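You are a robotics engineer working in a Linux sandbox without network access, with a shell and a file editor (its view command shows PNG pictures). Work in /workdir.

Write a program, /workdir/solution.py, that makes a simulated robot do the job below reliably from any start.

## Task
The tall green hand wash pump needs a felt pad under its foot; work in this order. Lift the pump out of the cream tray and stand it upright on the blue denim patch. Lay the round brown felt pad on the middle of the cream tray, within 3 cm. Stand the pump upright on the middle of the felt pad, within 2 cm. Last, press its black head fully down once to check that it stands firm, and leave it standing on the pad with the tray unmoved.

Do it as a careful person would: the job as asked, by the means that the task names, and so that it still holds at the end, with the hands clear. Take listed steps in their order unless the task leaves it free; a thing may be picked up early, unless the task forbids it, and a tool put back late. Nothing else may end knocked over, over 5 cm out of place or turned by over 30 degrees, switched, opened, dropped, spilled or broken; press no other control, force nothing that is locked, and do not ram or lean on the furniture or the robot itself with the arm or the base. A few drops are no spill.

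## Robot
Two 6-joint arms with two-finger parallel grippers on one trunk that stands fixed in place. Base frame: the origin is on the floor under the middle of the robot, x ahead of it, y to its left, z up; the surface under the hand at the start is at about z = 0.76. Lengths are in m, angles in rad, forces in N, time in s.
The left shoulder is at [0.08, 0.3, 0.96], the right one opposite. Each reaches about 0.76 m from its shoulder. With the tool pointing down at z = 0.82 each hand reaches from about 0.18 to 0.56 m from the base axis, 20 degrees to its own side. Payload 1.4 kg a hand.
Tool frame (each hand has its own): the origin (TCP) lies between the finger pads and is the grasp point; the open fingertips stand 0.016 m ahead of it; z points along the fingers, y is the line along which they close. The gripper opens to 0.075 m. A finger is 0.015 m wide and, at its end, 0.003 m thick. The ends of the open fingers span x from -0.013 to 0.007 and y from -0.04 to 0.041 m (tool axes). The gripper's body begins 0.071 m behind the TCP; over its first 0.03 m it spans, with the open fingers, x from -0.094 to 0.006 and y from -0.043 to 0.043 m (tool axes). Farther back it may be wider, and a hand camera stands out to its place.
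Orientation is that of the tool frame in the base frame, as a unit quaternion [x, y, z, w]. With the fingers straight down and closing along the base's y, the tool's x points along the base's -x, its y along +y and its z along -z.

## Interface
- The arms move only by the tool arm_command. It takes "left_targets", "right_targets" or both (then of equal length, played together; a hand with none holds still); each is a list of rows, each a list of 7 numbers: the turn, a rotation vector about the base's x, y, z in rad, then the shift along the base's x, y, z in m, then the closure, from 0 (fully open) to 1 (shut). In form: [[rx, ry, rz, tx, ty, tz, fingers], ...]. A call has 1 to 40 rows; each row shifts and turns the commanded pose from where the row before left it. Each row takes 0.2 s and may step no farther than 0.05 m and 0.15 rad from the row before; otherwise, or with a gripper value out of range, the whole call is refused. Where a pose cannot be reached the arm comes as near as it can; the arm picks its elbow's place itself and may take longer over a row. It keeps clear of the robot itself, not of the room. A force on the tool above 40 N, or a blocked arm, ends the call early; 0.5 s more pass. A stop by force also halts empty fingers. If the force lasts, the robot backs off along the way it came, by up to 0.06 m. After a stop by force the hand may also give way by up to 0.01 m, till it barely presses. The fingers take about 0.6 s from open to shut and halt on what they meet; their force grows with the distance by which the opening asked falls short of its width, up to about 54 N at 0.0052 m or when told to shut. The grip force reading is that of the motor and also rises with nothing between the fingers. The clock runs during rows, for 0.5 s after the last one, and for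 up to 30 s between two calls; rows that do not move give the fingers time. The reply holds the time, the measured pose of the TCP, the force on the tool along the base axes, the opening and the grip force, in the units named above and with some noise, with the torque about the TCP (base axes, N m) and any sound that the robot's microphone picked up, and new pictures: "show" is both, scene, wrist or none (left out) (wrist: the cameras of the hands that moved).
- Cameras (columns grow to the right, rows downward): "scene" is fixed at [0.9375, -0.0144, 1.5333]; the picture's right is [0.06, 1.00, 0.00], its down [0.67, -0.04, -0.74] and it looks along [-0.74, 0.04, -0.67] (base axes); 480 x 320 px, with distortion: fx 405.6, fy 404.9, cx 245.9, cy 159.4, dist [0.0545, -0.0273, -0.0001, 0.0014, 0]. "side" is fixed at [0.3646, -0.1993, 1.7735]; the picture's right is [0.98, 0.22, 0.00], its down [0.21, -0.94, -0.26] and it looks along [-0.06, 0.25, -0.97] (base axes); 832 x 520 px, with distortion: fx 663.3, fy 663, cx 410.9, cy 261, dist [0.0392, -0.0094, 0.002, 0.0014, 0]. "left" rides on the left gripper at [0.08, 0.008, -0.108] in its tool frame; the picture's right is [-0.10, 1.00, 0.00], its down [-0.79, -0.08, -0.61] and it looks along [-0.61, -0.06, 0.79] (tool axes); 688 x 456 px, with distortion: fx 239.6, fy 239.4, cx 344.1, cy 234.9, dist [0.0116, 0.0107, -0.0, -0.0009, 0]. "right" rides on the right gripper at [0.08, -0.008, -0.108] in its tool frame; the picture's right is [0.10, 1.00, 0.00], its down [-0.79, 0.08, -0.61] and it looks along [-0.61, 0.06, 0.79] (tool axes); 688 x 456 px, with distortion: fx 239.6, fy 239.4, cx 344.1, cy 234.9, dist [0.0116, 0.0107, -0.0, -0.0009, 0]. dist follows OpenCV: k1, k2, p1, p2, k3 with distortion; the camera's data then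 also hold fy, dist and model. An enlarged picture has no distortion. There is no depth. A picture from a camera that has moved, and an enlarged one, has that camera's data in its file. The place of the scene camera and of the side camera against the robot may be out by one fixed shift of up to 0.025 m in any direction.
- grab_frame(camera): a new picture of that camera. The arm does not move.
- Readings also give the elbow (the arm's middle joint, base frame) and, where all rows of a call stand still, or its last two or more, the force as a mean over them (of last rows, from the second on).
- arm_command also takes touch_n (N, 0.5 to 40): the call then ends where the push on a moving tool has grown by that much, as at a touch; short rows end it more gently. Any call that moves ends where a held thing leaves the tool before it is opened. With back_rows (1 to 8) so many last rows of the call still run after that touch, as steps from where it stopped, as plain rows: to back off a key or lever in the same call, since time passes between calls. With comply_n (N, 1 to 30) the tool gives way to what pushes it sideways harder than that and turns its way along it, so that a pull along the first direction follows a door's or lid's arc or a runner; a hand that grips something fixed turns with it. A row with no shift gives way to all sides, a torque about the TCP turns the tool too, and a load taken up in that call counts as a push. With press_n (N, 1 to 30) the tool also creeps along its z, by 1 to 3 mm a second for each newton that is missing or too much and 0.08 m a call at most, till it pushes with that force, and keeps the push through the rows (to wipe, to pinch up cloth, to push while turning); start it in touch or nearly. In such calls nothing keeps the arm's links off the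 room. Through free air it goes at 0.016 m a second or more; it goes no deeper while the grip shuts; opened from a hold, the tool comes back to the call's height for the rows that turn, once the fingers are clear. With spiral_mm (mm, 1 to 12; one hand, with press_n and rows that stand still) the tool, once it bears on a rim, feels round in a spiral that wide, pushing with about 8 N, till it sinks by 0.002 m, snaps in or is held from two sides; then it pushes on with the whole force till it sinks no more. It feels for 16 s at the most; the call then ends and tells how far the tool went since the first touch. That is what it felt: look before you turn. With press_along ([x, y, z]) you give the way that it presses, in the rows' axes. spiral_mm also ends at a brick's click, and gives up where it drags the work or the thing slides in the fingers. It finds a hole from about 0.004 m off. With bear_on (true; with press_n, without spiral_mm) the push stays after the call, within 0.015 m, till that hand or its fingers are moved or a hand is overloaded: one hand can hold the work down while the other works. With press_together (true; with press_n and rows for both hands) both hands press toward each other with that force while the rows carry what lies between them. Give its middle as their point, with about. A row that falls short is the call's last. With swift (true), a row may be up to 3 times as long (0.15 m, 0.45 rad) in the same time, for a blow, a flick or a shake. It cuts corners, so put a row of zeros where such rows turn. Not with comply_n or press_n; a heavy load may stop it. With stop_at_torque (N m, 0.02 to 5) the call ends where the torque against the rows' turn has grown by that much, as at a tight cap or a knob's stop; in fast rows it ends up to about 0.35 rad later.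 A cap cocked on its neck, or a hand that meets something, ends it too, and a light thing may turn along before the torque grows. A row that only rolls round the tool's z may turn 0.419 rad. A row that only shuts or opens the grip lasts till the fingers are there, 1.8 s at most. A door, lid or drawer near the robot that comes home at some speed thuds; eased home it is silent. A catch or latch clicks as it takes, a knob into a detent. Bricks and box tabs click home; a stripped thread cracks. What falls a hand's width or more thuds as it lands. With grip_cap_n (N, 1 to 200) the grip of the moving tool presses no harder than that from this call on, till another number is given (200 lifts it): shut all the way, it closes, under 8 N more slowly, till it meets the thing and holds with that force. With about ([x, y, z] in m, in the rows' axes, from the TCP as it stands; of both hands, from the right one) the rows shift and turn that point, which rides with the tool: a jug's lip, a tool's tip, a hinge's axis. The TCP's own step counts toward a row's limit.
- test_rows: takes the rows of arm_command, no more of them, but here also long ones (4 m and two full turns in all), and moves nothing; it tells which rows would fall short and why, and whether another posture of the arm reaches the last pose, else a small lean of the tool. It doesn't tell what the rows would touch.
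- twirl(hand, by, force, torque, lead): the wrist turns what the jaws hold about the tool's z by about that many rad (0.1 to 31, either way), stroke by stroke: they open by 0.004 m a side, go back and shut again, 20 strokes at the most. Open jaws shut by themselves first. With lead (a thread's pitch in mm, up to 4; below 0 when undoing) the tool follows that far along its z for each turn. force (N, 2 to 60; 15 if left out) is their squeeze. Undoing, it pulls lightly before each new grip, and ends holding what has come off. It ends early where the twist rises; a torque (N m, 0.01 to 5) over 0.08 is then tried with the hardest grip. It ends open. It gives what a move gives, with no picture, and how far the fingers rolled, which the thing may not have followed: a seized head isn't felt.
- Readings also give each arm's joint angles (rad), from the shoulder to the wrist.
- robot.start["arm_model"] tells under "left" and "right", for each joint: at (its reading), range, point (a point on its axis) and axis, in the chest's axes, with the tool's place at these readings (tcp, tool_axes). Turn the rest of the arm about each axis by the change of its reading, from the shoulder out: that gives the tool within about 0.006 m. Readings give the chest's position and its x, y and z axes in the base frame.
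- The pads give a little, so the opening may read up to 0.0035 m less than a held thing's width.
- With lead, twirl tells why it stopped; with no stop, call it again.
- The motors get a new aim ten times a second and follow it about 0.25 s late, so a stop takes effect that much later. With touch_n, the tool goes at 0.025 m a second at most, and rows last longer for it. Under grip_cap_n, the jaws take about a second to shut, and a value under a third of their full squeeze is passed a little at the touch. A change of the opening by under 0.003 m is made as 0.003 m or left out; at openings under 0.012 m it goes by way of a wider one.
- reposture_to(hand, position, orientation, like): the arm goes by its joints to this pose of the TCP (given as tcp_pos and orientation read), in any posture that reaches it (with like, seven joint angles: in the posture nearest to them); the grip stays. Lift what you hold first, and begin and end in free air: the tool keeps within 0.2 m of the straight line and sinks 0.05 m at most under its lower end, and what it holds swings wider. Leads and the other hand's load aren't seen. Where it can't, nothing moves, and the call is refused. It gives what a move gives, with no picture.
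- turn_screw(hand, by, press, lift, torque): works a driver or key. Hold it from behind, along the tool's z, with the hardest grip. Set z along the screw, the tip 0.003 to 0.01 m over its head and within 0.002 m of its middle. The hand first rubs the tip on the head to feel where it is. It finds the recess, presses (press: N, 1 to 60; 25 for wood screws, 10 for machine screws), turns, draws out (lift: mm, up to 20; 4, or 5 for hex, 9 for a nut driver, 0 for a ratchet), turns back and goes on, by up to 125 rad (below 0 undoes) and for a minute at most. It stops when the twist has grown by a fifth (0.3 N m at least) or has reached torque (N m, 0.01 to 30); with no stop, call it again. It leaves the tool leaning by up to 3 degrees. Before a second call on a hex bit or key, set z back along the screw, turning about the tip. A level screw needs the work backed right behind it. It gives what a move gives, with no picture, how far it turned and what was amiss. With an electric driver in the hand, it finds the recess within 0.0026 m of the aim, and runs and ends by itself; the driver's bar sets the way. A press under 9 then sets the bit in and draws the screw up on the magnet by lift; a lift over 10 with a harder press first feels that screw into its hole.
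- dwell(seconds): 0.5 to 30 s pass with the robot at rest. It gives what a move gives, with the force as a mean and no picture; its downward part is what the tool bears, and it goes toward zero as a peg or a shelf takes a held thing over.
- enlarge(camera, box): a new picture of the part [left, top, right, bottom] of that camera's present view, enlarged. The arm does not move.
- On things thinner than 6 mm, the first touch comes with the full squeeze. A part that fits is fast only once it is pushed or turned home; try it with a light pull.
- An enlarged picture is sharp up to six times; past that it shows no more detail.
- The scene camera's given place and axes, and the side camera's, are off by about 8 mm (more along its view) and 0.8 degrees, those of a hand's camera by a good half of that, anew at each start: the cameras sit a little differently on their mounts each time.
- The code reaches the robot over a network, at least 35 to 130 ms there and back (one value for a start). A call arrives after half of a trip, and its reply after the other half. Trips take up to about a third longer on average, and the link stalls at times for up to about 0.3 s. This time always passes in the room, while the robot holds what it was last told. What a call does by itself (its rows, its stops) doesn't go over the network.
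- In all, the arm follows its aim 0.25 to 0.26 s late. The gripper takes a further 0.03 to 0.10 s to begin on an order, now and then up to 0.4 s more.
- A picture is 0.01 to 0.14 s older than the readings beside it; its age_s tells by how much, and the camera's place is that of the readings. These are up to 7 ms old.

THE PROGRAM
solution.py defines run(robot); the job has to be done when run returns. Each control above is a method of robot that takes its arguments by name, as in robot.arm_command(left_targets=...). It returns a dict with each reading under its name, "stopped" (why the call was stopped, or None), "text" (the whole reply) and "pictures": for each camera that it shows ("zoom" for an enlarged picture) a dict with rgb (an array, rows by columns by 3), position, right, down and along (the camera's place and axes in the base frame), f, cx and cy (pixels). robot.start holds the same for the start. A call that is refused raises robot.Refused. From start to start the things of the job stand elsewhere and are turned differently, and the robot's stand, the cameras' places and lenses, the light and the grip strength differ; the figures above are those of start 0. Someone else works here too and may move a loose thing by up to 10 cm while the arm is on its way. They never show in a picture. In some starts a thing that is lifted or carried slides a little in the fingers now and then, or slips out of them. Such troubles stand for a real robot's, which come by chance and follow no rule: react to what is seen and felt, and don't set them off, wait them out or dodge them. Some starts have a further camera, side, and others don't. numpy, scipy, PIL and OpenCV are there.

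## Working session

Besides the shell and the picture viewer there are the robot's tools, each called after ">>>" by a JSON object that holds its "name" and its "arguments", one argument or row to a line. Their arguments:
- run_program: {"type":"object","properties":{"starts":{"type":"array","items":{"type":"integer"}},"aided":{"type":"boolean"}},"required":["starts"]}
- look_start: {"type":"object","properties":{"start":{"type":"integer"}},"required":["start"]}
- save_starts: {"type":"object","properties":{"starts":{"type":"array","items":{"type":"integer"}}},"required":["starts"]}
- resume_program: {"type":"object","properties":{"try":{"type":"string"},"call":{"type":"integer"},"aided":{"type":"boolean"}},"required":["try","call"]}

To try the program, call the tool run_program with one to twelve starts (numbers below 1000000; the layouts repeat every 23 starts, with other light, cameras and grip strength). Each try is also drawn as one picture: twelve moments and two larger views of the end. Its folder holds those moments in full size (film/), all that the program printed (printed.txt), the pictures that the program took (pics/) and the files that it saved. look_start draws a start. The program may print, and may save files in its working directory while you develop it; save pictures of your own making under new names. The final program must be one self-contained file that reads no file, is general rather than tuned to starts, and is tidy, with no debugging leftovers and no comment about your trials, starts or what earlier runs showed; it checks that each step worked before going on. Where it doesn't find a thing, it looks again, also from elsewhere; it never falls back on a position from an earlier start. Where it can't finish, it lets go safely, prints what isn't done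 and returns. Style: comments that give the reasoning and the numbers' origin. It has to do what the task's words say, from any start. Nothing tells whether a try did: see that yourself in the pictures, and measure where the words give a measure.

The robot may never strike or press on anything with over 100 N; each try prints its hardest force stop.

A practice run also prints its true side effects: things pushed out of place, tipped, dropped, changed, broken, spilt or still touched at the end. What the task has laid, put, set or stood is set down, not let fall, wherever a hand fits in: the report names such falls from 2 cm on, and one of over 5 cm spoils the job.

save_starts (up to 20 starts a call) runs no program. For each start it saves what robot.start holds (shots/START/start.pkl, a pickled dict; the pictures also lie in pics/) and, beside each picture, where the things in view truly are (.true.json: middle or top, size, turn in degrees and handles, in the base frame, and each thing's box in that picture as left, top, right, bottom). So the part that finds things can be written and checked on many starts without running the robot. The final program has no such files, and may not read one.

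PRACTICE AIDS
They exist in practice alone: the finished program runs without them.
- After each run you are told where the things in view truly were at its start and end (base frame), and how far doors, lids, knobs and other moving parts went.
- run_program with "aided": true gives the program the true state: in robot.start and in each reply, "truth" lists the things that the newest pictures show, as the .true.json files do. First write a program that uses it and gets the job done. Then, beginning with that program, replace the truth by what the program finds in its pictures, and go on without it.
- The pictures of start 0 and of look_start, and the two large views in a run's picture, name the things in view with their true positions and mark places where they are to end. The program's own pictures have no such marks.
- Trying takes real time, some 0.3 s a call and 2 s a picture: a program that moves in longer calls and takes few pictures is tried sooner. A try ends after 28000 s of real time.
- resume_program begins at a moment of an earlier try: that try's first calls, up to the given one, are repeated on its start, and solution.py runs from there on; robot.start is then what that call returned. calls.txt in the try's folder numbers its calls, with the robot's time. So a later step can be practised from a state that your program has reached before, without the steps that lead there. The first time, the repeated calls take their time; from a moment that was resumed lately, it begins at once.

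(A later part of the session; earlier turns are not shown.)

```bash
cd /workdir && cat src/c_vision.py
```

```text
class View:
    """A hand camera's picture, with the camera placed as well as is known."""

    def __init__(self, arm, picture):
        self.arm, self.joints, self.read, self.width = arm, arm.joints, arm.read, arm.width
        self.rgb = cv2.GaussianBlur(np.asarray(picture["rgb"], np.float32), (0, 0), 0.7) + 12
        self.log = np.log(self.rgb)
        self.focal = np.array([picture["f"], picture.get("fy", picture["f"])])
        self.centre = np.array([picture["cx"], picture["cy"]])
        self.dist = np.array(picture.get("dist", np.zeros(5)), float)
        camera = Rotation.from_matrix(np.c_[picture["right"], picture["down"], picture["along"]])
        pos, axes = self.read
        self.mount = (np.array(picture["position"]) - pos) @ axes, axes.T @ camera.as_matrix()
        self.place(arm.offset)
        self.free = np.ones(self.rgb.shape[:2], np.float32)
        for part in Fingers.cover(self.width):
            corners = self.project(self.tcp + part @ self.tool.T)
            cv2.fillConvexPoly(self.free, cv2.convexHull(corners.clip(-9e3, 9e3).astype(np.int32)), 0)

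    def place(self, offset):
        self.offset = offset
        self.tcp, self.tool = self.arm.chain.shifted(self.joints, *self.read, offset)
        self.eye = self.tcp + self.tool @ (self.mount[0] + self.arm.mount_error)
        self.axes = self.tool @ self.mount[1]

    def project(self, points):
        seen = (points - self.eye) @ self.axes
        x, y = np.moveaxis(seen[..., :2] / np.maximum(seen[..., 2:], 1e-3), -1, 0)
        k1, k2, p1, p2, k3 = self.dist
        r2 = np.minimum(x * x + y * y, 4)       # 4 is past the picture's corners
        gain = 1 + r2 * (k1 + r2 * (k2 + r2 * k3))
        return self.centre + self.focal * np.stack(
            [x * gain + 2 * p1 * x * y + p2 * (r2 + 2 * x * x),
             y * gain + 2 * p2 * x * y + p1 * (r2 + 2 * y * y)], -1)

    @staticmethod
    def sample(image, pixels):
        """Bilinear values at any array of pixels; zero outside the picture."""
        flat = pixels.reshape(-1, 2).astype(np.float32)
        grid = np.resize(flat, (len(flat) // 1024 + 1, 1024, 2))    # remap wants a 2-D grid
        values = cv2.remap(image, grid, None, cv2.INTER_LINEAR)
        return values.reshape(-1, *image.shape[2:])[:len(flat)].reshape(pixels.shape[:-1] + image.shape[2:])

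    def shows(self, pixels):
        """Whether pixels are in the picture and not behind the camera's own gripper."""
        return self.sample(self.free, pixels) > 0.999

    def hue(self, points):
        """log(G/R) and log(B/G) at points in the room, less the table's; zero where they are hidden.

        Most of the table is bare wood, so its median takes out the colour cast.
        """
        table, pixels = self.project(table_grid(*WORK_AREA, 0.01) + TABLE * UP), self.project(points)
        wood = np.median(np.diff(self.sample(self.log, table))[self.shows(table)], 0)
        return (np.diff(self.sample(self.log, pixels)) - wood) * self.shows(pixels)[..., None]

    def denim_at(self, points):
        # Against wood, denim has at least 0.36 more blue to green, and the cream tray at most 0.23.
        return self.hue(points)[..., 1] > 0.3

    def edges(self, pixels, normals, cues, reach):
        """Look along outward normals for where the cue drops: offsets (px) and weights."""
        steps = np.arange(-reach - 3, reach + 3.1, 0.5)
        line = pixels[:, None] + steps[:, None] * normals[:, None]
        beside = normals[:, None, ::-1] * [-1.5, 1.5]
        colour = sum(self.sample(self.rgb, line + k * beside) for k in (-1, 0, 1)) / 3 + 1e-3
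        # Blur mixes pixel values, so the drop is taken on those, not on their
        # logarithm, which would shift the edge toward its darker side.
        inside = np.roll(colour, 5, 1)
        drop = ((np.roll(colour, 2, 1) - np.roll(colour, -2, 1)) / inside * cues[:, None, :3]).sum(2)
        step = (np.log(inside / np.roll(colour, -5, 1)) * cues[:, None, :3]).sum(2) / cues[:, 3:4]
        peak = (drop >= np.roll(drop, 1, 1)) & (drop > np.roll(drop, -1, 1)) & (np.abs(steps) <= reach)
        strength = np.minimum(step, 2 * drop / cues[:, 3:4]).clip(0, 3) * peak
        best = (strength * np.exp(-(steps / reach) ** 2)).argmax(1).clip(1, len(steps) - 2)
        row = np.arange(len(best))
        before, top, after = (drop[row, best + k] for k in (-1, 0, 1))
        offsets = steps[best] + 0.25 * (before - after) / np.minimum(before - 2 * top + after, -1e-9)
        return offsets.clip(-reach, reach), ((strength[row, best] - 0.3) / 0.7).clip(0, 1)


class Thing:
    """A rigid thing of known shape.  pos is the middle of its underside.

    Each kind has a MARGIN, how far either side of its outline the coarse search
    compares colours (about half its narrowest part), and ENOUGH, the share and
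    number of outline points that must lie on edges for it to count as seen.
    """

    RESTING = (0.05, 0.05, 0.0005, 0.002, 0.002, 0.2)   # slack (m, rad) of a thing on a level top

    def __init__(self, pos, axes=np.eye(3), slack=RESTING):
        self.pos, self.axes, self.slack = np.array(pos, float), axes, np.array(slack)
        self.support = 0.0      # share of the visible outline that lay on edges at the last fit
        self.points = 0         # and how many outline points that is

    def seen(self, view):
        return self.support >= self.ENOUGH[0] and self.points >= self.ENOUGH[1]

    def pieces(self, eye):
        """Curves of the outline as (points, outward directions, cue), all in the thing's axes."""
        raise NotImplementedError

    def outline(self, view):
        """Outline points in the room, their pixels, outward normals there and cues."""
        pieces = self.pieces((view.eye - self.pos) @ self.axes)
        points, along, outward = (np.vstack(part) @ self.axes.T for part in zip(*(
            (curve, unit(np.gradient(curve, axis=0)), np.broadcast_to(out, curve.shape))
            for curve, out, _ in pieces)))
        points += self.pos
        pixels = view.project(points)
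        normals = unit(view.project(points + 1e-4 * along) - pixels)[:, ::-1] * [-1, 1]
        normals *= np.sign(((view.project(points + 1e-4 * outward) - pixels) * normals).sum(1))[:, None]
        return points, pixels, normals, np.vstack([np.tile(cue, (len(curve), 1)) for curve, _, cue in pieces])

    def visible(self, view, pixels):
        return view.shows(pixels)

    def exposed(self, view, points):
        """Which outline points no other known thing hides."""
        return True


class Fingers(Thing):
    """The camera's own fingers, in the tool's axes."""

    # Corners (x, distance outside the gripping face, z) of the two edges that the camera sees.
    BACK = np.array([[0.006, 0.0036, 0.0133], [0.006, 0.0078, -0.0103], [0.006, 0.0227, -0.0457]])
    FACE = np.array([[-0.0042, 0.0, 0.0153], [-0.0134, 0.0, 0.0056], [-0.0522, 0.0, -0.0507]])

    def __init__(self, view):
        super().__init__(view.tcp, view.tool, (0.004, 0.004, 0.004, 0.007, 0.007, 0.007))
        self.width = view.width

    def pieces(self, eye):
        return [((np.linspace(a, b, 12)[1:-1] + [0, self.width / 2, 0]) * [1, side, 1], [0, side * out, 0], DARK)
                for side in (1, -1) for edge, out in ((self.BACK, 1), (self.FACE, -1))
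                for a, b in zip(edge, edge[1:])]

    def visible(self, view, pixels):
        return np.ones(len(pixels), bool)

    @classmethod
    def skin(cls, width):
        """Points along the fingers' edges and round the camera: what could touch a neighbour."""
        finger = np.vstack([np.linspace(a, b, 6) for edge in (cls.BACK, cls.FACE) for a, b in zip(edge, edge[1:])])
        finger += [0, width / 2, 0]
        camera = [[x, y, z] for x in (0.06, 0.1) for y in (-0.025, 0.025) for z in (-0.09, -0.125)]
        return np.vstack([finger, finger * [1, -1, 1], camera])

    @classmethod
    def cover(cls, width):
        """Point sets whose hulls hide the room: each finger with a 2 mm margin, and the body."""
        finger = np.vstack([cls.BACK + [0, 0.002, 0.005], cls.FACE - [0, 0.002, 0],
                            [[0.006, -0.002, 0.018], [0.006, 0.029, -0.055], [-0.07, -0.002, -0.075]]])
        finger += [0, width / 2, 0]
        body = [[0.006, y, z] for z in (-0.058, -0.14) for y in (-0.05, 0.05)]
        return finger, finger * [1, -1, 1], np.array(body)


class Pump(Thing):
    """Green bottle with a cone at the top, then black collar, stem and head."""

    RADIUS, SHOULDER, NECK_RADIUS, NECK, COLLAR, TOP = 0.0235, 0.1275, 0.0135, 0.139, 0.152, 0.182
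    BLUR = 0.004        # its colour ends one pixel, or this many rad, inside its outline
    MARGIN, ENOUGH = 0.008, (0.68, 25)

    def pieces(self, eye):
        toward, distance = np.arctan2(eye[1], eye[0]), np.hypot(eye[0], eye[1])
        slope = (self.NECK_RADIUS - self.RADIUS) / (self.NECK - self.SHOULDER)
        body, pieces = self.RADIUS - self.BLUR * distance, []
        for low, high, widening, count in ((0.002, self.SHOULDER, 0, 26), (self.SHOULDER, self.NECK, slope, 6)):
            height = np.linspace(low, high, count)[1:-1, None]
            radius = body + widening * (height - self.SHOULDER)
            # Sight lines graze a cone this far round from the side facing the eye.
            graze = (body + widening * (eye[2] - self.SHOULDER)) / distance
            if -0.35 < graze < 0.9:     # farther round, the collar hides the place
                for out in heading(toward + np.arccos(graze) * np.array([1, -1])):
                    pieces.append((radius * out + height * UP, out, GREEN))
        near = heading(toward + np.linspace(-1.1, 1.1, 12))
        pieces.append((body * near, -UP, GREEN))
        pieces.append((self.NECK_RADIUS * near[2:-2] + self.NECK * UP, UP, ABOVE_BLACK))
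        return pieces

    def collar_shift(self, view):
        """How far up its axis the collar's top shows from where it should; None if it doesn't show.

        For the holding hand's camera, which sees the black collar from below
        against the bright room, on both sides of the stem.
        """
        eye = (view.eye - self.pos) @ self.axes
        rim = self.NECK_RADIUS * heading(np.arctan2(eye[1], eye[0]) + np.array([-0.9, -0.7, -0.5, 0.5, 0.7, 0.9]))
        shifts = np.arange(0.008, -0.03, -0.0005)
        points = self.pos + (rim[:, None] + (self.COLLAR + shifts[:, None]) * UP) @ self.axes.T
        bright = view.sample(view.log, view.project(points)).mean((0, 2))
        drop = bright[:-6] - bright[6:]
        edges = np.flatnonzero((drop[1:-1] > 0.7) & (drop[1:-1] >= drop[:-2]) & (drop[1:-1] > drop[2:]))
        return shifts[edges[0] + 4] if len(edges) else None


class HeldPump(Pump):
    """The pump as the other hand's camera sees it: only the part below the holding fingers."""

    ENOUGH = 0.7, 22
    STANDING = (0.03, 0.03, 0.0005, 0.02, 0.02, 0.02)   # slack: the hand may tilt it by a degree or two

    def pieces(self, eye):
        return [(curve[curve[:, 2] < 0.085], out, cue) for curve, out, cue in super().pieces(eye) if curve[0, 2] < 0.02]


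class Tray(Thing):
    """Open box with rounded corners; its long sides run along its own y."""

    HALF, CORNER, RIM, WALL, FLOOR = np.array([0.0704, 0.12]), 0.016, 0.034, 0.003, 0.004
    MARGIN, ENOUGH = 0.004, (0.65, 30)

    def pieces(self, eye):
        pieces = []
        for k, out in enumerate(heading(np.arange(4) * np.pi / 2)):
            depth, length = self.HALF[k % 2], self.HALF[1 - k % 2] - self.CORNER
            side = depth * out + np.linspace(-length, length, 20)[:, None] * np.cross(UP, out)
            rim = side + self.RIM * UP
            # The whole tray is paler than wood, and its rim brighter than the wall that shows below it.
            if eye @ out > depth + 0.01:
                pieces += [(rim, out, CREAM), (side + self.FLOOR * UP, out, PALE * FAINT)]
            else:
                pieces += [(rim, out, PALE), (rim - self.WALL * (out + UP / 2), -out, BRIGHT * FAINT)]
        return pieces

    def inside(self, points):
        """How far points are within the walls, seen from above; negative outside."""
        beyond = np.abs((points - self.pos) @ self.axes)[..., :2] - self.HALF
        return -np.linalg.norm(np.maximum(beyond, 0), axis=-1) - np.minimum(beyond.max(-1), 0)

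    def visible(self, view, pixels):
        # Where the outline is green or nearly black, the pump or the other hand is in front.
        shown = view.shows(pixels)
        if not shown.any():
            return shown
        colour = view.sample(view.log, pixels)
        colour = colour - np.median(colour[shown], 0)
        return shown & (colour @ GREEN[:3] < 0.18) & (colour @ DARK[:3] < 0.9)


class Pad(Thing):
    """Flat brown disc."""

    RADIUS, HEIGHT = 0.014, 0.004
    MARGIN, ENOUGH = 0.004, (0.55, 11)

    def __init__(self, pos, tray):
        super().__init__(pos)
        self.tray = tray

    def pieces(self, eye):
        # The outline is the lower edge on the near side and the upper edge on the far side.
        near = heading(np.arctan2(eye[1], eye[0]) + np.linspace(-1.45, 1.45, 16))
        return [(self.RADIUS * near, near, DARK), (self.HEIGHT * UP - self.RADIUS * near, -near, DARK)]

    def exposed(self, view, points):
        # In the tray, a point shows only if its sight line leaves by the opening.
        sight = view.eye - points
        at_rim = points + sight * (TABLE + Tray.RIM - points[:, 2:]) / sight[:, 2:]
        return (self.tray.inside(at_rim) > Tray.WALL + 0.002) | (self.tray.inside(self.pos) < 0)

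    def seen(self, view):
        # Many dark spots have such an outline, but the felt has nearly the wood's hue (within
        # 0.1 of the figures below) and is 0.6 or more darker than what is round it, a shadow 0.4.
        circle, top = heading(np.arange(12) * np.pi / 6), self.pos + self.HEIGHT * UP
        felt, around = top + 0.006 * circle, view.project(top + 0.023 * circle)
        if not super().seen(view) or np.abs(np.median(view.hue(felt), 0) - [-0.05, 0.15]).max() > 0.18:
            return False
        distance = np.linalg.norm(self.pos - view.eye)
        if distance < 0.23 and self.points >= 18:   # just ahead of the fingers a shadow may take part of it
            return True
        darker = view.sample(view.log, around).mean(1) - np.median(view.sample(view.log, view.project(felt)))
        darker = np.where(view.shows(around), darker, 0.6)
        # Beyond 0.45 m it is under 15 px wide; where a wall hides part of its 32 points, it has to be nearer.
        limit = 0.45 if self.points > 22 else 0.36 * (self.tray.inside(self.pos) > 0)
        return self.support > 0.85 and (darker > 0.25).mean() > 0.7 and np.median(darker) > 0.5 and distance < limit


def fit(view, things, calibrate=False, reaches=(10, 7, 5, 3, 2, 2)):
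    """Move the things' outlines onto the picture's edges, within their slack.

    With calibrate, the arm's joint offsets move too: things known to rest
    level on the table tell the camera's true tilt and height.  Returns the
    strain: how unlikely it is, given the slack, that all had to move so far.
    """
    arm, origins = view.arm, [(thing.pos, thing.axes) for thing in things]
    base = arm.offset if calibrate else view.offset
    prior = block_diag(np.linalg.inv(arm.doubt_at(view.joints)) if calibrate else 1e12 * np.eye(6),
                       *(np.diag(thing.slack ** -2.0) for thing in things))
    change, found = np.zeros(len(prior)), [None] * len(things)
    change[:6] = view.offset - base
    for reach in reaches:
        for search in (True, False, False):
            jacobian = arm.chain.forward(view.joints + view.offset)[2]
            normal, pull = prior.copy(), -prior @ change
            for i, thing in enumerate(things):
                points, pixels, normals, cues = thing.outline(view)
                if search or len(points) != len(found[i][0]):
                    offsets, weights = view.edges(pixels, normals, cues, reach)
                    edges = pixels + offsets[:, None] * normals
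                    shown = thing.visible(view, pixels) * thing.exposed(view, points) * cues[:, 4]
                    found[i] = edges, weights * shown * thing.visible(view, edges), shown
                edges, weights, shown = found[i]
                miss = ((edges - pixels) * normals).sum(1)
                slope = np.stack([((view.project(points + 1e-4 * e) - pixels) * normals).sum(1)
                                  for e in np.eye(3)], 1) / 1e-4
                rows = np.zeros((len(points), len(prior)))
                rows[:, :6] = -np.c_[slope, np.cross(points - view.tcp, slope)] @ jacobian
                rows[:, 6 * i + 6:6 * i + 12] = np.c_[slope, np.cross(points - thing.pos, slope)]
                # Cauchy weights drop edges that belong to something else.
                trust = weights / (1 + (miss / (0.3 * reach)) ** 2)
                normal += rows.T @ (rows * trust[:, None])
                pull += rows.T @ (trust * miss)
                thing.points = shown[(weights > 0) & (np.abs(miss) < 1.2)].sum()
                thing.support = thing.points / max(shown.sum(), 1)
            change += np.linalg.solve(normal, pull)
            view.place(base + change[:6])
            for thing, (pos, axes), moved in zip(things, origins, change[6:].reshape(-1, 6)):
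                thing.pos, thing.axes = pos + moved[:3], turn(moved[3:]) @ axes
    view.doubt = np.linalg.inv(normal)[:6, :6]
    return change @ prior @ change / 2


def mount_error(view):
    """How far the camera really sits from its given place on the hand, by where its own fingers show."""
    fingers = Fingers(view)
    fit(view, [fingers], reaches=(16, 12, 8, 5, 3, 2, 2))
    return (view.tcp - fingers.pos) @ view.tool


def table_grid(low, high, step):
    xs, ys = (np.arange(a, b + 1e-6, step) for a, b in zip(low, high))
    return np.stack(np.meshgrid(xs, ys, [0.0], indexing="ij"), -1)[:, :, 0]


def search(view, thing, low, high, count=4):
    """The few places between the corners low and high where the thing's outline shows best."""
    shifts = table_grid([-0.018] * 2, [0.018] * 2, 0.004).reshape(-1, 3)
    probe, scored = copy.copy(thing), []
    for tile in table_grid(np.add(low, 0.02), np.add(high, 0.019), 0.04).reshape(-1, 3):
        probe.pos = tile + thing.pos[2] * UP
        points, pixels, normals, cues = (part[::2] for part in probe.outline(view))
        if view.shows(pixels).mean() < 0.3:
            continue
        pixels = view.project(points + shifts[:, None])
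        margin = thing.MARGIN * view.focal[0] / np.linalg.norm(probe.pos - view.eye) * normals
        inside, outside = pixels - margin, pixels + margin
        step = ((view.sample(view.log, inside) - view.sample(view.log, outside)) * cues[:, :3]).sum(2)
        score = (step / cues[:, 3] / 2).clip(-1, 1) * view.shows(inside) * view.shows(outside)
        score = score @ cues[:, 4] / cues[:, 4].sum()
        scored.append((score.max(), probe.pos + shifts[score > score.max() - 0.02].mean(0)))
    places = []
    for score, pos in sorted(scored, key=lambda item: -item[0]):
        if score > 0.2 and all(np.linalg.norm(pos - other) > 0.01 for other in places):
            places.append(pos)
    return places[:count]


def locate(view, thing, low, high, known=(), calibrate=True):
    """The thing where it fits the picture best, together with those known in it; None if nowhere."""
    offset, best = view.offset, None
    for pos in [thing.pos] + search(view, thing, low, high):
        view.place(offset)
        trial = [copy.copy(other) for other in (*known, thing)]
        trial[-1].pos = pos
        strain = fit(view, trial, calibrate)
        score = sum(other.points for other in trial) - strain
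        if all(other.seen(view) for other in trial) and (best is None or score > best[0]):
            best = score, trial, view.offset, view.doubt
    if best is None:
        view.place(offset)
        return False
    _, trial, offset, view.doubt = best
    view.place(offset)
    for original, fitted in zip((*known, thing), trial):
        vars(original).update(vars(fitted))
    return True


def find_denim(view):
    """Middle of the patch's upper face; None if it doesn't show."""
    step, thickness = 0.003, 0.004
    grid = table_grid(*WORK_AREA, step) + (TABLE + thickness) * UP
    mask = cv2.morphologyEx(view.denim_at(grid).astype(np.uint8), cv2.MORPH_OPEN, np.ones((3, 3), np.uint8))
    best = None
    for outline in cv2.findContours(mask, cv2.RETR_EXTERNAL, cv2.CHAIN_APPROX_NONE)[0]:
        # The enclosing rectangle bridges what the pump or a hand hides.
        (column, row), sides, _ = cv2.minAreaRect(outline)
        short, long = np.sort(sides) * step
        area = cv2.contourArea(outline)
        if 0.07 < short < 0.17 and 0.10 < long < 0.22 and (best is None or area > best[0]):
            best = area, grid[0, 0] + [row * step, column * step, 0]


def clutter(view, around, radius):
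    """Points near a place on the table where something other than wood shows."""
    grid = table_grid(around[:2] - radius, around[:2] + radius, 0.006) + TABLE * UP
    odd = np.abs(view.hue(grid)).max(-1) > 0.45     # grain and shadow change the wood's hue by up to 0.25
    return grid[cv2.morphologyEx(odd.astype(np.uint8), cv2.MORPH_OPEN, np.ones((3, 3), np.uint8)) > 0]
```

>>> {"name": "run_program", "arguments": {
  "starts": [0,10,4,7,12,15,17,21],
  "aided": true
}}

```text
start 0: the program ran to its end; ended at 205 s after 192 calls; force stops 0; side effects: none; picture: runs/037_start0/film.png
truly, at the start (base frame, m): hand wash pump middle [0.435, 0.05, 0.84], turned 90.0 degrees; denim patch middle [0.432, -0.218, 0.763], its own corners [[0.519, -0.27, 0.763], [0.505, -0.153, 0.765], [0.348, -0.168, 0.763], [0.362, -0.285, 0.763]], 100% lying open; felt pad middle [0.432, 0.267, 0.762], turned -151.0 degrees; guest tray middle [0.435, 0.05, 0.777], turned 90.0 degrees; hand wash pump head middle [0.442, 0.05, 0.939], slid to -0.0 (shut 0.0, open 0.013); red wool cake middle [0.406, 0.4, 0.79], turned -90.0 degrees; sewing machine sew key middle [0.586, -0.398, 0.925], slid to -0.0 (shut 0.0, open 0.002); sewing machine foot lifter middle [0.626, -0.353, 0.943], turned to 40.0 degrees (shut 0.0, open 40.0); wool winder crank middle [0.479, 0.56, 0.829], turned to 0.0 degrees (shut 0.0, open 180.0); wool winder spindle middle [0.536, 0.56, 0.873], turned to 0.0 degrees (shut 0.0, open 90.0); white bobbin middle [0.686, -0.22, 0.766], turned 90.0 degrees; blue thread spool middle [0.666, -0.14, 0.781], turned 90.0 degrees; sewing machine middle [0.626, -0.53, 0.899], turned -90.0 degrees; button press ram middle [0.701, 0.129, 0.937],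 slid to 0.0 (shut 0.0, open 0.076); brass thimble middle [0.626, -0.06, 0.771], turned 90.0 degrees; bare steel bobbin middle [0.736, -0.26, 0.766], turned 90.0 degrees
truly, at the end (base frame, m): hand wash pump middle [0.442, 0.059, 0.844], turned 90.0 degrees; denim patch middle [0.432, -0.218, 0.763], its own corners [[0.519, -0.27, 0.763], [0.505, -0.153, 0.765], [0.348, -0.168, 0.763], [0.362, -0.285, 0.763]], 100% lying open; felt pad middle [0.446, 0.059, 0.766], turned 170.0 degrees; guest tray middle [0.435, 0.05, 0.777], turned 90.0 degrees; hand wash pump head middle [0.448, 0.06, 0.943], slid to -0.0 (shut 0.0, open 0.013); red wool cake middle [0.406, 0.4, 0.79], turned -90.0 degrees; button press lever middle [0.629, 0.098, 1.082], turned to 0.0 degrees (shut 0.0, open 66.0); brass thimble middle [0.626, -0.06, 0.771], turned 90.0 degrees; blue thread spool middle [0.666, -0.14, 0.781], turned 90.0 degrees; sewing machine foot lifter middle [0.626, -0.353, 0.943], turned to 40.0 degrees (shut 0.0, open 40.0); sewing machine sew key middle [0.586, -0.398, 0.925], slid to -0.0 (shut 0.0, open 0.002); button press ram middle [0.701, 0.129, 0.937], slid to 0.0 (shut 0.0, open 0.076)
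truly, parts that move: hand wash pump head slides from 0 (shut) to 13 (open) mm: -0 at the start, -0 to 13 on the way, -0 at the end; sewing machine sew key slides from 0 (shut) to 2 (open) mm: -0 at the start, -0 to -0 on the way, -0 at the end; sewing machine foot lifter turns from 0 (shut) to 40 (open) degrees: 40 at the start, 40 to 40 on the way, 40 at the end; wool winder crank turns from 0 (shut) to 180 (open) degrees: 0 at the start, 0 to 0 on the way, 0 at the end; wool winder spindle turns from 0 (shut) to 90 (open) degrees: 0 at the start, 0 to 0 on the way, 0 at the end; button press ram slides from 0 (shut) to 76 (open) mm: 0 at the start, 0 to 0 on the way, 0 at the end; button press lever turns from 0 (shut) to 66 (open) degrees: 0 at the start, 0 to 0 on the way, 0 at the end; bobbin winder switch turns from -7 (shut) to 7 (open) degrees: -7 at the start, -7 to -7 on the way, -7 at the end
Finished.
calls 192 pics 55 time 205.1

start 10: the program ran to its end; ended at 226 s after 200 calls; force stops 0; side effects: none; picture: runs/037_start10/film.png
truly, at the start (base frame, m): hand wash pump middle [0.535, 0.1, 0.84], turned 90.0 degrees; denim patch middle [0.532, -0.168, 0.763], its own corners [[0.619, -0.22, 0.763], [0.605, -0.103, 0.765], [0.448, -0.118, 0.763], [0.462, -0.235, 0.763]], 100% lying open; felt pad middle [0.566, 0.308, 0.762], turned -9.0 degrees; guest tray middle [0.535, 0.1, 0.777], turned 90.0 degrees; hand wash pump head middle [0.542, 0.1, 0.939], slid to -0.0 (shut 0.0, open 0.013); red wool cake middle [0.506, 0.45, 0.79], turned -90.0 degrees; sewing machine sew key middle [0.686, -0.348, 0.925], slid to -0.0 (shut 0.0, open 0.002); sewing machine foot lifter middle [0.726, -0.303, 0.943], turned to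 40.0 degrees (shut 0.0, open 40.0); sewing machine presser foot middle [0.728, -0.348, 0.852], slid to 0.016 (shut 0.0, open 0.016); wool winder crank middle [0.579, 0.61, 0.829], turned to 0.0 degrees (shut 0.0, open 180.0); sewing machine middle [0.726, -0.48, 0.899], turned -90.0 degrees; wool winder spindle middle [0.636, 0.61, 0.873], turned to 0.0 degrees (shut 0.0, open 90.0); button press lever middle [0.729, 0.148, 1.082], turned to 0.0 degrees (shut 0.0, open 66.0); sewing machine switch middle [0.668, -0.62, 0.85], turned to -7.0 degrees (shut -7.0, open 7.0); button press ram middle [0.801, 0.179, 0.937], slid to 0.0 (shut 0.0, open 0.076); white bobbin middle [0.786, -0.17, 0.766], turned 90.0 degrees
truly, at the end (base frame, m): hand wash pump middle [0.527, 0.108, 0.844], turned 111.0 degrees; denim patch middle [0.532, -0.168, 0.763], its own corners [[0.619, -0.22, 0.763], [0.605, -0.103, 0.765], [0.448, -0.118, 0.763], [0.462, -0.235, 0.763]], 100% lying open; felt pad middle [0.527, 0.106, 0.766], turned -35.0 degrees; guest tray middle [0.535, 0.1, 0.777], turned 90.0 degrees; hand wash pump head middle [0.534, 0.11, 0.943], slid to -0.0 (shut 0.0, open 0.013); red wool cake middle [0.506, 0.45, 0.79], turned -90.0 degrees; button press lever middle [0.729, 0.148, 1.082], turned to 0.0 degrees (shut 0.0, open 66.0); brass thimble middle [0.726, -0.01, 0.771], turned 90.0 degrees; blue thread spool middle [0.766, -0.09, 0.781], turned 90.0 degrees
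truly, parts that move: hand wash pump head slides from 0 (shut) to 13 (open) mm: -0 at the start, -0 to 13 on the way, -0 at the end; sewing machine sew key slides from 0 (shut) to 2 (open) mm: -0 at the start, -0 to -0 on the way, -0 at the end; sewing machine foot lifter turns from 0 (shut) to 40 (open) degrees: 40 at the start, 40 to 40 on the way, 40 at the end; sewing machine presser foot slides from 0 (shut) to 16 (open) mm: 16 at the start, 16 to 16 on the way, 16 at the end; wool winder crank turns from 0 (shut) to 180 (open) degrees: 0 at the start, 0 to 0 on the way, 0 at the end; wool winder spindle turns from 0 (shut) to 90 (open) degrees: 0 at the start, 0 to 0 on the way, 0 at the end; button press lever turns from 0 (shut) to 66 (open) degrees: 0 at the start, 0 to 0 on the way, 0 at the end; sewing machine switch turns from -7 (shut) to 7 (open) degrees: -7 at the start, -7 to -7 on the way, -7 at the end
Setback: the right arm was stopped: stopped in row 7 (right hand): the held thing left the tool; the commanded pose is now the measured one.
Finished.
calls 200 pics 60 time 225.8

start 4: the program ran to its end; ended at 326 s after 285 calls; force stops 0; side effects: none; picture: runs/037_start4/film.png
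truly, at the start (base frame, m): hand wash pump middle [0.485, 0.05, 0.84], turned 90.0 degrees; denim patch middle [0.482, -0.218, 0.763], its own corners [[0.569, -0.27, 0.763], [0.555, -0.153, 0.765], [0.398, -0.168, 0.763], [0.412, -0.285, 0.763]], 100% lying open; felt pad middle [0.467, 0.201, 0.762], turned 74.0 degrees; guest tray middle [0.485, 0.05, 0.777], turned 90.0 degrees; hand wash pump head middle [0.492, 0.05, 0.939], slid to -0.0 (shut 0.0, open 0.013); red wool cake middle [0.456, 0.4, 0.79], turned -90.0 degrees; sewing machine sew key middle [0.636, -0.398, 0.925], slid to -0.0 (shut 0.0, open 0.002); sewing machine needle bar middle [0.664, -0.398, 0.88], slid to 0.0003 (shut 0.0, open 0.015); sewing machine foot lifter middle [0.676, -0.353, 0.943], turned to 40.0 degrees (shut 0.0, open 40.0); sewing machine presser foot middle [0.678, -0.398, 0.852], slid to 0.016 (shut 0.0, open 0.016); wool winder crank middle [0.529, 0.56, 0.829], turned to 0.0 degrees (shut 0.0, open 180.0); wool winder spindle middle [0.586, 0.56, 0.873], turned to 0.0 degrees (shut 0.0, open 90.0); white bobbin middle [0.736, -0.22, 0.766], turned 90.0 degrees; blue thread spool middle [0.716, -0.14, 0.781], turned 90.0 degrees; sewing machine middle [0.676, -0.53, 0.899], turned -90.0 degrees; brass thimble middle [0.676, -0.06, 0.771], turned 90.0 degrees
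truly, at the end (base frame, m): hand wash pump middle [0.456, 0.01, 0.844], turned 116.0 degrees; denim patch middle [0.482, -0.218, 0.763], its own corners [[0.569, -0.27, 0.763], [0.555, -0.153, 0.765], [0.398, -0.168, 0.763], [0.412, -0.285, 0.763]], 100% lying open; felt pad middle [0.455, 0.014, 0.766], turned 122.0 degrees; guest tray middle [0.447, -0.01, 0.777], turned 90.0 degrees; hand wash pump head middle [0.462, 0.013, 0.943], slid to -0.0 (shut 0.0, open 0.013); red wool cake middle [0.456, 0.4, 0.79], turned -90.0 degrees; button press lever middle [0.679, 0.098, 1.082], turned to 0.0 degrees (shut 0.0, open 66.0); brass thimble middle [0.676, -0.06, 0.771], turned 90.0 degrees; sewing machine sew key middle [0.636, -0.398, 0.925], slid to -0.0 (shut 0.0, open 0.002); sewing machine foot lifter middle [0.676, -0.353, 0.943], turned to 40.0 degrees (shut 0.0, open 40.0)
truly, parts that move: hand wash pump head slides from 0 (shut) to 13 (open) mm: -0 at the start, -0 to 13 on the way, -0 at the end; sewing machine sew key slides from 0 (shut) to 2 (open) mm: -0 at the start, -0 to -0 on the way, -0 at the end; sewing machine needle bar slides from 0 (shut) to 15 (open) mm: 0.3 at the start, 0.3 to 0.3 on the way, 0.3 at the end; sewing machine foot lifter turns from 0 (shut) to 40 (open) degrees: 40 at the start, 40 to 40 on the way, 40 at the end; sewing machine presser foot slides from 0 (shut) to 16 (open) mm: 16 at the start, 16 to 16 on the way, 16 at the end; wool winder crank turns from 0 (shut) to 180 (open) degrees: 0 at the start, 0 to 0 on the way, 0 at the end; wool winder spindle turns from 0 (shut) to 90 (open) degrees: 0 at the start, 0 to 0 on the way, 0 at the end; button press lever turns from 0 (shut) to 66 (open) degrees: 0 at the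 start, 0 to 0 on the way, 0 at the end
Setback: the right arm was stopped: stopped in row 8 (right hand): the held thing left the tool; the commanded pose is now the measured one.
Setback: the tray has shifted.
Not done: leave the pump on the pad with the tray unmoved.
calls 285 pics 80 time 326.1

start 7: the program ran to its end; ended at 200 s after 167 calls; force stops 0; side effects: none; picture: runs/037_start7/film.png
truly, at the start (base frame, m): hand wash pump middle [0.485, 0.05, 0.84], turned 90.0 degrees; denim patch middle [0.482, -0.218, 0.763], its own corners [[0.569, -0.27, 0.763], [0.555, -0.153, 0.765], [0.398, -0.168, 0.763], [0.412, -0.285, 0.763]], 100% lying open; felt pad middle [0.4, 0.27, 0.762], turned -106.0 degrees; guest tray middle [0.485, 0.05, 0.777], turned 90.0 degrees; hand wash pump head middle [0.492, 0.05, 0.939], slid to -0.0 (shut 0.0, open 0.013); red wool cake middle [0.456, 0.4, 0.79], turned -90.0 degrees; sewing machine sew key middle [0.636, -0.398, 0.925], slid to -0.0 (shut 0.0, open 0.002); wool winder crank middle [0.529, 0.56, 0.829], turned to 0.0 degrees (shut 0.0, open 180.0); wool winder spindle middle [0.586, 0.56, 0.873], turned to 0.0 degrees (shut 0.0, open 90.0); white bobbin middle [0.736, -0.22, 0.766], turned 90.0 degrees; blue thread spool middle [0.716, -0.14, 0.781], turned 90.0 degrees; sewing machine middle [0.676, -0.53, 0.899], turned -90.0 degrees; brass thimble middle [0.676, -0.06, 0.771], turned 90.0 degrees; button press ram middle [0.751, 0.129, 0.937], slid to 0.0 (shut 0.0, open 0.076); button press lever middle [0.679, 0.098, 1.082], turned to 0.0 degrees (shut 0.0, open 66.0); white thread spool middle [0.676, -0.54, 1.049], turned 90.0 degrees
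truly, at the end (base frame, m): hand wash pump middle [0.484, 0.058, 0.844], turned 91.0 degrees; denim patch middle [0.482, -0.218, 0.763], its own corners [[0.569, -0.27, 0.763], [0.555, -0.153, 0.765], [0.398, -0.168, 0.763], [0.412, -0.285, 0.763]], 100% lying open; felt pad middle [0.488, 0.058, 0.766], turned -132.0 degrees; guest tray middle [0.486, 0.05, 0.777], turned 90.0 degrees; hand wash pump head middle [0.49, 0.058, 0.943], slid to -0.0 (shut 0.0, open 0.013); red wool cake middle [0.456, 0.4, 0.79], turned -90.0 degrees; button press lever middle [0.679, 0.098, 1.082], turned to 0.0 degrees (shut 0.0, open 66.0); brass thimble middle [0.676, -0.06, 0.771], turned 90.0 degrees; blue thread spool middle [0.716, -0.14, 0.781], turned 90.0 degrees; button press ram middle [0.751, 0.129, 0.937], slid to 0.0 (shut 0.0, open 0.076); sewing machine foot lifter middle [0.676, -0.353, 0.943], turned to 40.0 degrees (shut 0.0, open 40.0)
truly, parts that move: hand wash pump head slides from 0 (shut) to 13 (open) mm: -0 at the start, -0 to 13 on the way, -0 at the end; sewing machine sew key slides from 0 (shut) to 2 (open) mm: -0 at the start, -0 to -0 on the way, -0 at the end; wool winder crank turns from 0 (shut) to 180 (open) degrees: 0 at the start, 0 to 0 on the way, 0 at the end; wool winder spindle turns from 0 (shut) to 90 (open) degrees: 0 at the start, 0 to 0 on the way, 0 at the end; button press ram slides from 0 (shut) to 76 (open) mm: 0 at the start, 0 to 0 on the way, 0 at the end; button press lever turns from 0 (shut) to 66 (open) degrees: 0 at the start, 0 to 0 on the way, 0 at the end; sewing machine switch turns from -7 (shut) to 7 (open) degrees: -7 at the start, -7 to -7 on the way, -7 at the end; bobbin winder switch turns from -7 (shut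) to 7 (open) degrees: -7 at the start, -7 to -7 on the way, -7 at the end
Finished.
calls 167 pics 53 time 199.6

start 12: the program ran to its end; ended at 194 s after 171 calls; force stops 0; side effects: none; picture: runs/037_start12/film.png
truly, at the start (base frame, m): hand wash pump middle [0.485, 0.05, 0.84], turned 90.0 degrees; denim patch middle [0.482, -0.218, 0.763], its own corners [[0.569, -0.27, 0.763], [0.555, -0.153, 0.765], [0.398, -0.168, 0.763], [0.412, -0.285, 0.763]], 100% lying open; felt pad middle [0.525, 0.229, 0.762], turned -15.0 degrees; guest tray middle [0.485, 0.05, 0.777], turned 90.0 degrees; hand wash pump head middle [0.492, 0.05, 0.939], slid to -0.0 (shut 0.0, open 0.013); red wool cake middle [0.456, 0.4, 0.79], turned -90.0 degrees; sewing machine sew key middle [0.636, -0.398, 0.925], slid to -0.0 (shut 0.0, open 0.002); sewing machine foot lifter middle [0.676, -0.353, 0.943], turned to 40.0 degrees (shut 0.0, open 40.0); wool winder crank middle [0.529, 0.56, 0.829], turned to 0.0 degrees (shut 0.0, open 180.0); sewing machine presser foot middle [0.678, -0.398, 0.852], slid to 0.016 (shut 0.0, open 0.016); wool winder spindle middle [0.586, 0.56, 0.873], turned to 0.0 degrees (shut 0.0, open 90.0); white bobbin middle [0.736, -0.22, 0.766], turned 90.0 degrees; blue thread spool middle [0.716, -0.14, 0.781], turned 90.0 degrees; sewing machine middle [0.676, -0.53, 0.899], turned -90.0 degrees; brass thimble middle [0.676, -0.06, 0.771], turned 90.0 degrees; button press ram middle [0.751, 0.129, 0.937], slid to 0.0 (shut 0.0, open 0.076)
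truly, at the end (base frame, m): hand wash pump middle [0.489, 0.058, 0.844], turned 91.0 degrees; denim patch middle [0.482, -0.218, 0.763], its own corners [[0.569, -0.27, 0.763], [0.555, -0.153, 0.765], [0.398, -0.168, 0.763], [0.412, -0.285, 0.763]], 100% lying open; felt pad middle [0.489, 0.057, 0.766], turned -38.0 degrees; guest tray middle [0.485, 0.05, 0.777], turned 90.0 degrees; hand wash pump head middle [0.496, 0.058, 0.943], slid to -0.0 (shut 0.0, open 0.013); red wool cake middle [0.456, 0.4, 0.79], turned -90.0 degrees; button press lever middle [0.679, 0.098, 1.082], turned to 0.0 degrees (shut 0.0, open 66.0); brass thimble middle [0.676, -0.06, 0.771], turned 90.0 degrees; blue thread spool middle [0.716, -0.14, 0.781], turned 90.0 degrees; button press ram middle [0.751, 0.129, 0.937], slid to 0.0 (shut 0.0, open 0.076); sewing machine foot lifter middle [0.676, -0.353, 0.943], turned to 40.0 degrees (shut 0.0, open 40.0); sewing machine sew key middle [0.636, -0.398, 0.925], slid to -0.0 (shut 0.0, open 0.002)
truly, parts that move: hand wash pump head slides from 0 (shut) to 13 (open) mm: -0 at the start, -0 to 13 on the way, -0 at the end; sewing machine sew key slides from 0 (shut) to 2 (open) mm: -0 at the start, -0 to -0 on the way, -0 at the end; sewing machine foot lifter turns from 0 (shut) to 40 (open) degrees: 40 at the start, 40 to 40 on the way, 40 at the end; wool winder crank turns from 0 (shut) to 180 (open) degrees: 0 at the start, 0 to 0 on the way, 0 at the end; sewing machine presser foot slides from 0 (shut) to 16 (open) mm: 16 at the start, 16 to 16 on the way, 16 at the end; wool winder spindle turns from 0 (shut) to 90 (open) degrees: 0 at the start, 0 to 0 on the way, 0 at the end; button press ram slides from 0 (shut) to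 76 (open) mm: 0 at the start, 0 to 0 on the way, 0 at the end; button press lever turns from 0 (shut) to 66 (open) degrees: 0 at the start, 0 to 0 on the way, 0 at the end
Finished.
calls 171 pics 54 time 193.9

start 15: the program ran to its end; ended at 247 s after 224 calls; force stops 0; side effects: none; picture: runs/037_start15/film.png
truly, at the start (base frame, m): hand wash pump middle [0.485, 0.05, 0.84], turned 90.0 degrees; denim patch middle [0.482, -0.218, 0.763], its own corners [[0.569, -0.27, 0.763], [0.555, -0.153, 0.765], [0.398, -0.168, 0.763], [0.412, -0.285, 0.763]], 100% lying open; felt pad middle [0.559, 0.216, 0.762], turned -130.0 degrees; guest tray middle [0.485, 0.05, 0.777], turned 90.0 degrees; hand wash pump head middle [0.492, 0.05, 0.939], slid to -0.0 (shut 0.0, open 0.013); red wool cake middle [0.456, 0.4, 0.79], turned -90.0 degrees; sewing machine sew key middle [0.636, -0.398, 0.925], slid to -0.0 (shut 0.0, open 0.002); sewing machine foot lifter middle [0.676, -0.353, 0.943], turned to 40.0 degrees (shut 0.0, open 40.0); sewing machine presser foot middle [0.678, -0.398, 0.852], slid to 0.016 (shut 0.0, open 0.016); wool winder crank middle [0.529, 0.56, 0.829], turned to 0.0 degrees (shut 0.0, open 180.0); wool winder spindle middle [0.586, 0.56, 0.873], turned to 0.0 degrees (shut 0.0, open 90.0); white bobbin middle [0.736, -0.22, 0.766], turned 90.0 degrees; blue thread spool middle [0.716, -0.14, 0.781], turned 90.0 degrees; sewing machine middle [0.676, -0.53, 0.899], turned -90.0 degrees; brass thimble middle [0.676, -0.06, 0.771], turned 90.0 degrees; button press ram middle [0.751, 0.129, 0.937], slid to 0.0 (shut 0.0, open 0.076)
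truly, at the end (base frame, m): hand wash pump middle [0.549, 0.054, 0.844], turned 86.0 degrees; denim patch middle [0.482, -0.218, 0.763], its own corners [[0.569, -0.27, 0.763], [0.555, -0.153, 0.765], [0.398, -0.168, 0.763], [0.412, -0.285, 0.763]], 100% lying open; felt pad middle [0.552, 0.056, 0.766], turned -129.0 degrees; guest tray middle [0.549, 0.051, 0.777], turned 90.0 degrees; hand wash pump head middle [0.555, 0.053, 0.943], slid to -0.0 (shut 0.0, open 0.013); red wool cake middle [0.456, 0.4, 0.79], turned -90.0 degrees; button press lever middle [0.679, 0.098, 1.082], turned to 0.0 degrees (shut 0.0, open 66.0); brass thimble middle [0.676, -0.06, 0.771], turned 90.0 degrees; button press ram middle [0.751, 0.129, 0.937], slid to 0.0 (shut 0.0, open 0.076); blue thread spool middle [0.716, -0.14, 0.781], turned 90.0 degrees; sewing machine foot lifter middle [0.676, -0.353, 0.943], turned to 40.0 degrees (shut 0.0, open 40.0); sewing machine sew key middle [0.636, -0.398, 0.925], slid to -0.0 (shut 0.0, open 0.002); white bobbin middle [0.736, -0.22, 0.766], turned 90.0 degrees; sewing machine needle bar middle [0.664, -0.398, 0.88], slid to 0.0003 (shut 0.0, open 0.015)
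truly, parts that move: hand wash pump head slides from 0 (shut) to 13 (open) mm: -0 at the start, -0 to 13 on the way, -0 at the end; sewing machine sew key slides from 0 (shut) to 2 (open) mm: -0 at the start, -0 to -0 on the way, -0 at the end; sewing machine foot lifter turns from 0 (shut) to 40 (open) degrees: 40 at the start, 40 to 40 on the way, 40 at the end; sewing machine presser foot slides from 0 (shut) to 16 (open) mm: 16 at the start, 16 to 16 on the way, 16 at the end; wool winder crank turns from 0 (shut) to 180 (open) degrees: 0 at the start, 0 to 0 on the way, 0 at the end; wool winder spindle turns from 0 (shut) to 90 (open) degrees: 0 at the start, 0 to 0 on the way, 0 at the end; button press ram slides from 0 (shut) to 76 (open) mm: 0 at the start, 0 to 0 on the way, 0 at the end; button press lever turns from 0 (shut) to 66 (open) degrees: 0 at the start, 0 to 0 on the way, 0 at the end
Finished.
calls 224 pics 62 time 247.0

start 17: the program ran to its end; ended at 237 s after 220 calls; force stops 0; side effects: none; picture: runs/037_start17/film.png
truly, at the start (base frame, m): hand wash pump middle [0.435, 0.05, 0.84], turned 90.0 degrees; denim patch middle [0.432, -0.218, 0.763], its own corners [[0.519, -0.27, 0.763], [0.505, -0.153, 0.765], [0.348, -0.168, 0.763], [0.362, -0.285, 0.763]], 100% lying open; felt pad middle [0.381, 0.285, 0.762], turned 72.0 degrees; guest tray middle [0.435, 0.05, 0.777], turned 90.0 degrees; hand wash pump head middle [0.442, 0.05, 0.939], slid to -0.0 (shut 0.0, open 0.013); red wool cake middle [0.406, 0.4, 0.79], turned -90.0 degrees; sewing machine sew key middle [0.586, -0.398, 0.925], slid to -0.0 (shut 0.0, open 0.002); sewing machine foot lifter middle [0.626, -0.353, 0.943], turned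 to 40.0 degrees (shut 0.0, open 40.0); sewing machine presser foot middle [0.628, -0.398, 0.852], slid to 0.016 (shut 0.0, open 0.016); wool winder crank middle [0.479, 0.56, 0.829], turned to 0.0 degrees (shut 0.0, open 180.0); wool winder spindle middle [0.536, 0.56, 0.873], turned to 0.0 degrees (shut 0.0, open 90.0); white bobbin middle [0.686, -0.22, 0.766], turned 90.0 degrees; blue thread spool middle [0.666, -0.14, 0.781], turned 90.0 degrees; sewing machine middle [0.626, -0.53, 0.899], turned -90.0 degrees; brass thimble middle [0.626, -0.06, 0.771], turned 90.0 degrees; button press ram middle [0.701, 0.129, 0.937], slid to 0.0 (shut 0.0, open 0.076)
truly, at the end (base frame, m): hand wash pump middle [0.438, 0.057, 0.844], turned 106.0 degrees; denim patch middle [0.432, -0.218, 0.763], its own corners [[0.519, -0.27, 0.763], [0.505, -0.153, 0.765], [0.348, -0.168, 0.763], [0.362, -0.285, 0.763]], 100% lying open; felt pad middle [0.443, 0.06, 0.766], turned 35.0 degrees; guest tray middle [0.435, 0.05, 0.777], turned 90.0 degrees; hand wash pump head middle [0.444, 0.059, 0.943], slid to -0.0 (shut 0.0, open 0.013); red wool cake middle [0.406, 0.4, 0.79], turned -90.0 degrees; button press lever middle [0.629, 0.098, 1.082], turned to 0.0 degrees (shut 0.0, open 66.0); brass thimble middle [0.626, -0.06, 0.771], turned 90.0 degrees; blue thread spool middle [0.666, -0.14, 0.781], turned 90.0 degrees; sewing machine foot lifter middle [0.626, -0.353, 0.943], turned to 40.0 degrees (shut 0.0, open 40.0); sewing machine sew key middle [0.586, -0.398, 0.925], slid to -0.0 (shut 0.0, open 0.002); button press ram middle [0.701, 0.129, 0.937], slid to 0.0 (shut 0.0, open 0.076)
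truly, parts that move: hand wash pump head slides from 0 (shut) to 13 (open) mm: -0 at the start, -0 to 13 on the way, -0 at the end; sewing machine sew key slides from 0 (shut) to 2 (open) mm: -0 at the start, -0 to -0 on the way, -0 at the end; sewing machine foot lifter turns from 0 (shut) to 40 (open) degrees: 40 at the start, 40 to 40 on the way, 40 at the end; sewing machine presser foot slides from 0 (shut) to 16 (open) mm: 16 at the start, 16 to 16 on the way, 16 at the end; wool winder crank turns from 0 (shut) to 180 (open) degrees: 0 at the start, 0 to 0 on the way, 0 at the end; wool winder spindle turns from 0 (shut) to 90 (open) degrees: 0 at the start, 0 to 0 on the way, 0 at the end; button press ram slides from 0 (shut) to 76 (open) mm: 0 at the start, 0 to 0 on the way, 0 at the end; button press lever turns from 0 (shut) to 66 (open) degrees: 0 at the start, 0 to 0 on the way, 0 at the end
Setback: the right arm was stopped: stopped in row 9 (right hand): the held thing left the tool; the commanded pose is now the measured one.
Finished.
calls 220 pics 62 time 236.4

start 21: the program ran to its end; ended at 304 s after 273 calls; force stops 0; side effects: none; picture: runs/037_start21/film.png
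truly, at the start (base frame, m): hand wash pump middle [0.535, 0.05, 0.84], turned 90.0 degrees; denim patch middle [0.532, -0.218, 0.763], its own corners [[0.619, -0.27, 0.763], [0.605, -0.153, 0.765], [0.448, -0.168, 0.763], [0.462, -0.285, 0.763]], 100% lying open; felt pad middle [0.495, 0.248, 0.762], turned -22.0 degrees; guest tray middle [0.535, 0.05, 0.777], turned 90.0 degrees; hand wash pump head middle [0.542, 0.05, 0.939], slid to -0.0 (shut 0.0, open 0.013); red wool cake middle [0.506, 0.4, 0.79], turned -90.0 degrees; sewing machine sew key middle [0.686, -0.398, 0.925], slid to -0.0 (shut 0.0, open 0.002); wool winder crank middle [0.579, 0.56, 0.829], turned to 0.0 degrees (shut 0.0, open 180.0); sewing machine foot lifter middle [0.726, -0.353, 0.943], turned to 40.0 degrees (shut 0.0, open 40.0); sewing machine presser foot middle [0.728, -0.398, 0.852], slid to 0.016 (shut 0.0, open 0.016); wool winder spindle middle [0.636, 0.56, 0.873], turned to 0.0 degrees (shut 0.0, open 90.0); white bobbin middle [0.786, -0.22, 0.766], turned 90.0 degrees; blue thread spool middle [0.766, -0.14, 0.781], turned 90.0 degrees; sewing machine middle [0.726, -0.53, 0.899], turned -90.0 degrees; brass thimble middle [0.726, -0.06, 0.771], turned 90.0 degrees; button press lever middle [0.729, 0.098, 1.082], turned to 0.0 degrees (shut 0.0, open 66.0)
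truly, at the end (base frame, m): hand wash pump middle [0.527, 0.053, 0.844], turned 117.0 degrees; denim patch middle [0.532, -0.218, 0.763], its own corners [[0.619, -0.27, 0.763], [0.605, -0.153, 0.765], [0.448, -0.168, 0.763], [0.462, -0.285, 0.763]], 100% lying open; felt pad middle [0.527, 0.048, 0.766], turned -49.0 degrees; guest tray middle [0.536, 0.05, 0.777], turned 90.0 degrees; hand wash pump head middle [0.533, 0.057, 0.943], slid to -0.0 (shut 0.0, open 0.013); red wool cake middle [0.506, 0.4, 0.79], turned -90.0 degrees; button press lever middle [0.729, 0.098, 1.082], turned to 0.0 degrees (shut 0.0, open 66.0); brass thimble middle [0.726, -0.06, 0.771], turned 90.0 degrees; blue thread spool middle [0.766, -0.14, 0.781], turned 90.0 degrees; button press ram middle [0.801, 0.129, 0.937], slid to 0.0 (shut 0.0, open 0.076)
truly, parts that move: hand wash pump head slides from 0 (shut) to 13 (open) mm: -0 at the start, -0 to 13 on the way, -0 at the end; sewing machine sew key slides from 0 (shut) to 2 (open) mm: -0 at the start, -0 to -0 on the way, -0 at the end; wool winder crank turns from 0 (shut) to 180 (open) degrees: 0 at the start, 0 to 0 on the way, 0 at the end; sewing machine foot lifter turns from 0 (shut) to 40 (open) degrees: 40 at the start, 40 to 40 on the way, 40 at the end; sewing machine presser foot slides from 0 (shut) to 16 (open) mm: 16 at the start, 16 to 16 on the way, 16 at the end; wool winder spindle turns from 0 (shut) to 90 (open) degrees: 0 at the start, 0 to 0 on the way, 0 at the end; button press lever turns from 0 (shut) to 66 (open) degrees: 0 at the start, 0 to 0 on the way, 0 at the end; button press ram slides from 0 (shut) to 76 (open) mm: 0 at the start, 0 to 0 on the way, 0 at the end
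Setback: the right arm was stopped: stopped in row 8 (right hand): the held thing left the tool; the commanded pose is now the measured one.
Setback: the right arm was stopped: stopped in row 9 (right hand): the held thing left the tool; the commanded pose is now the measured one.
Finished.
calls 273 pics 67 time 303.7
```

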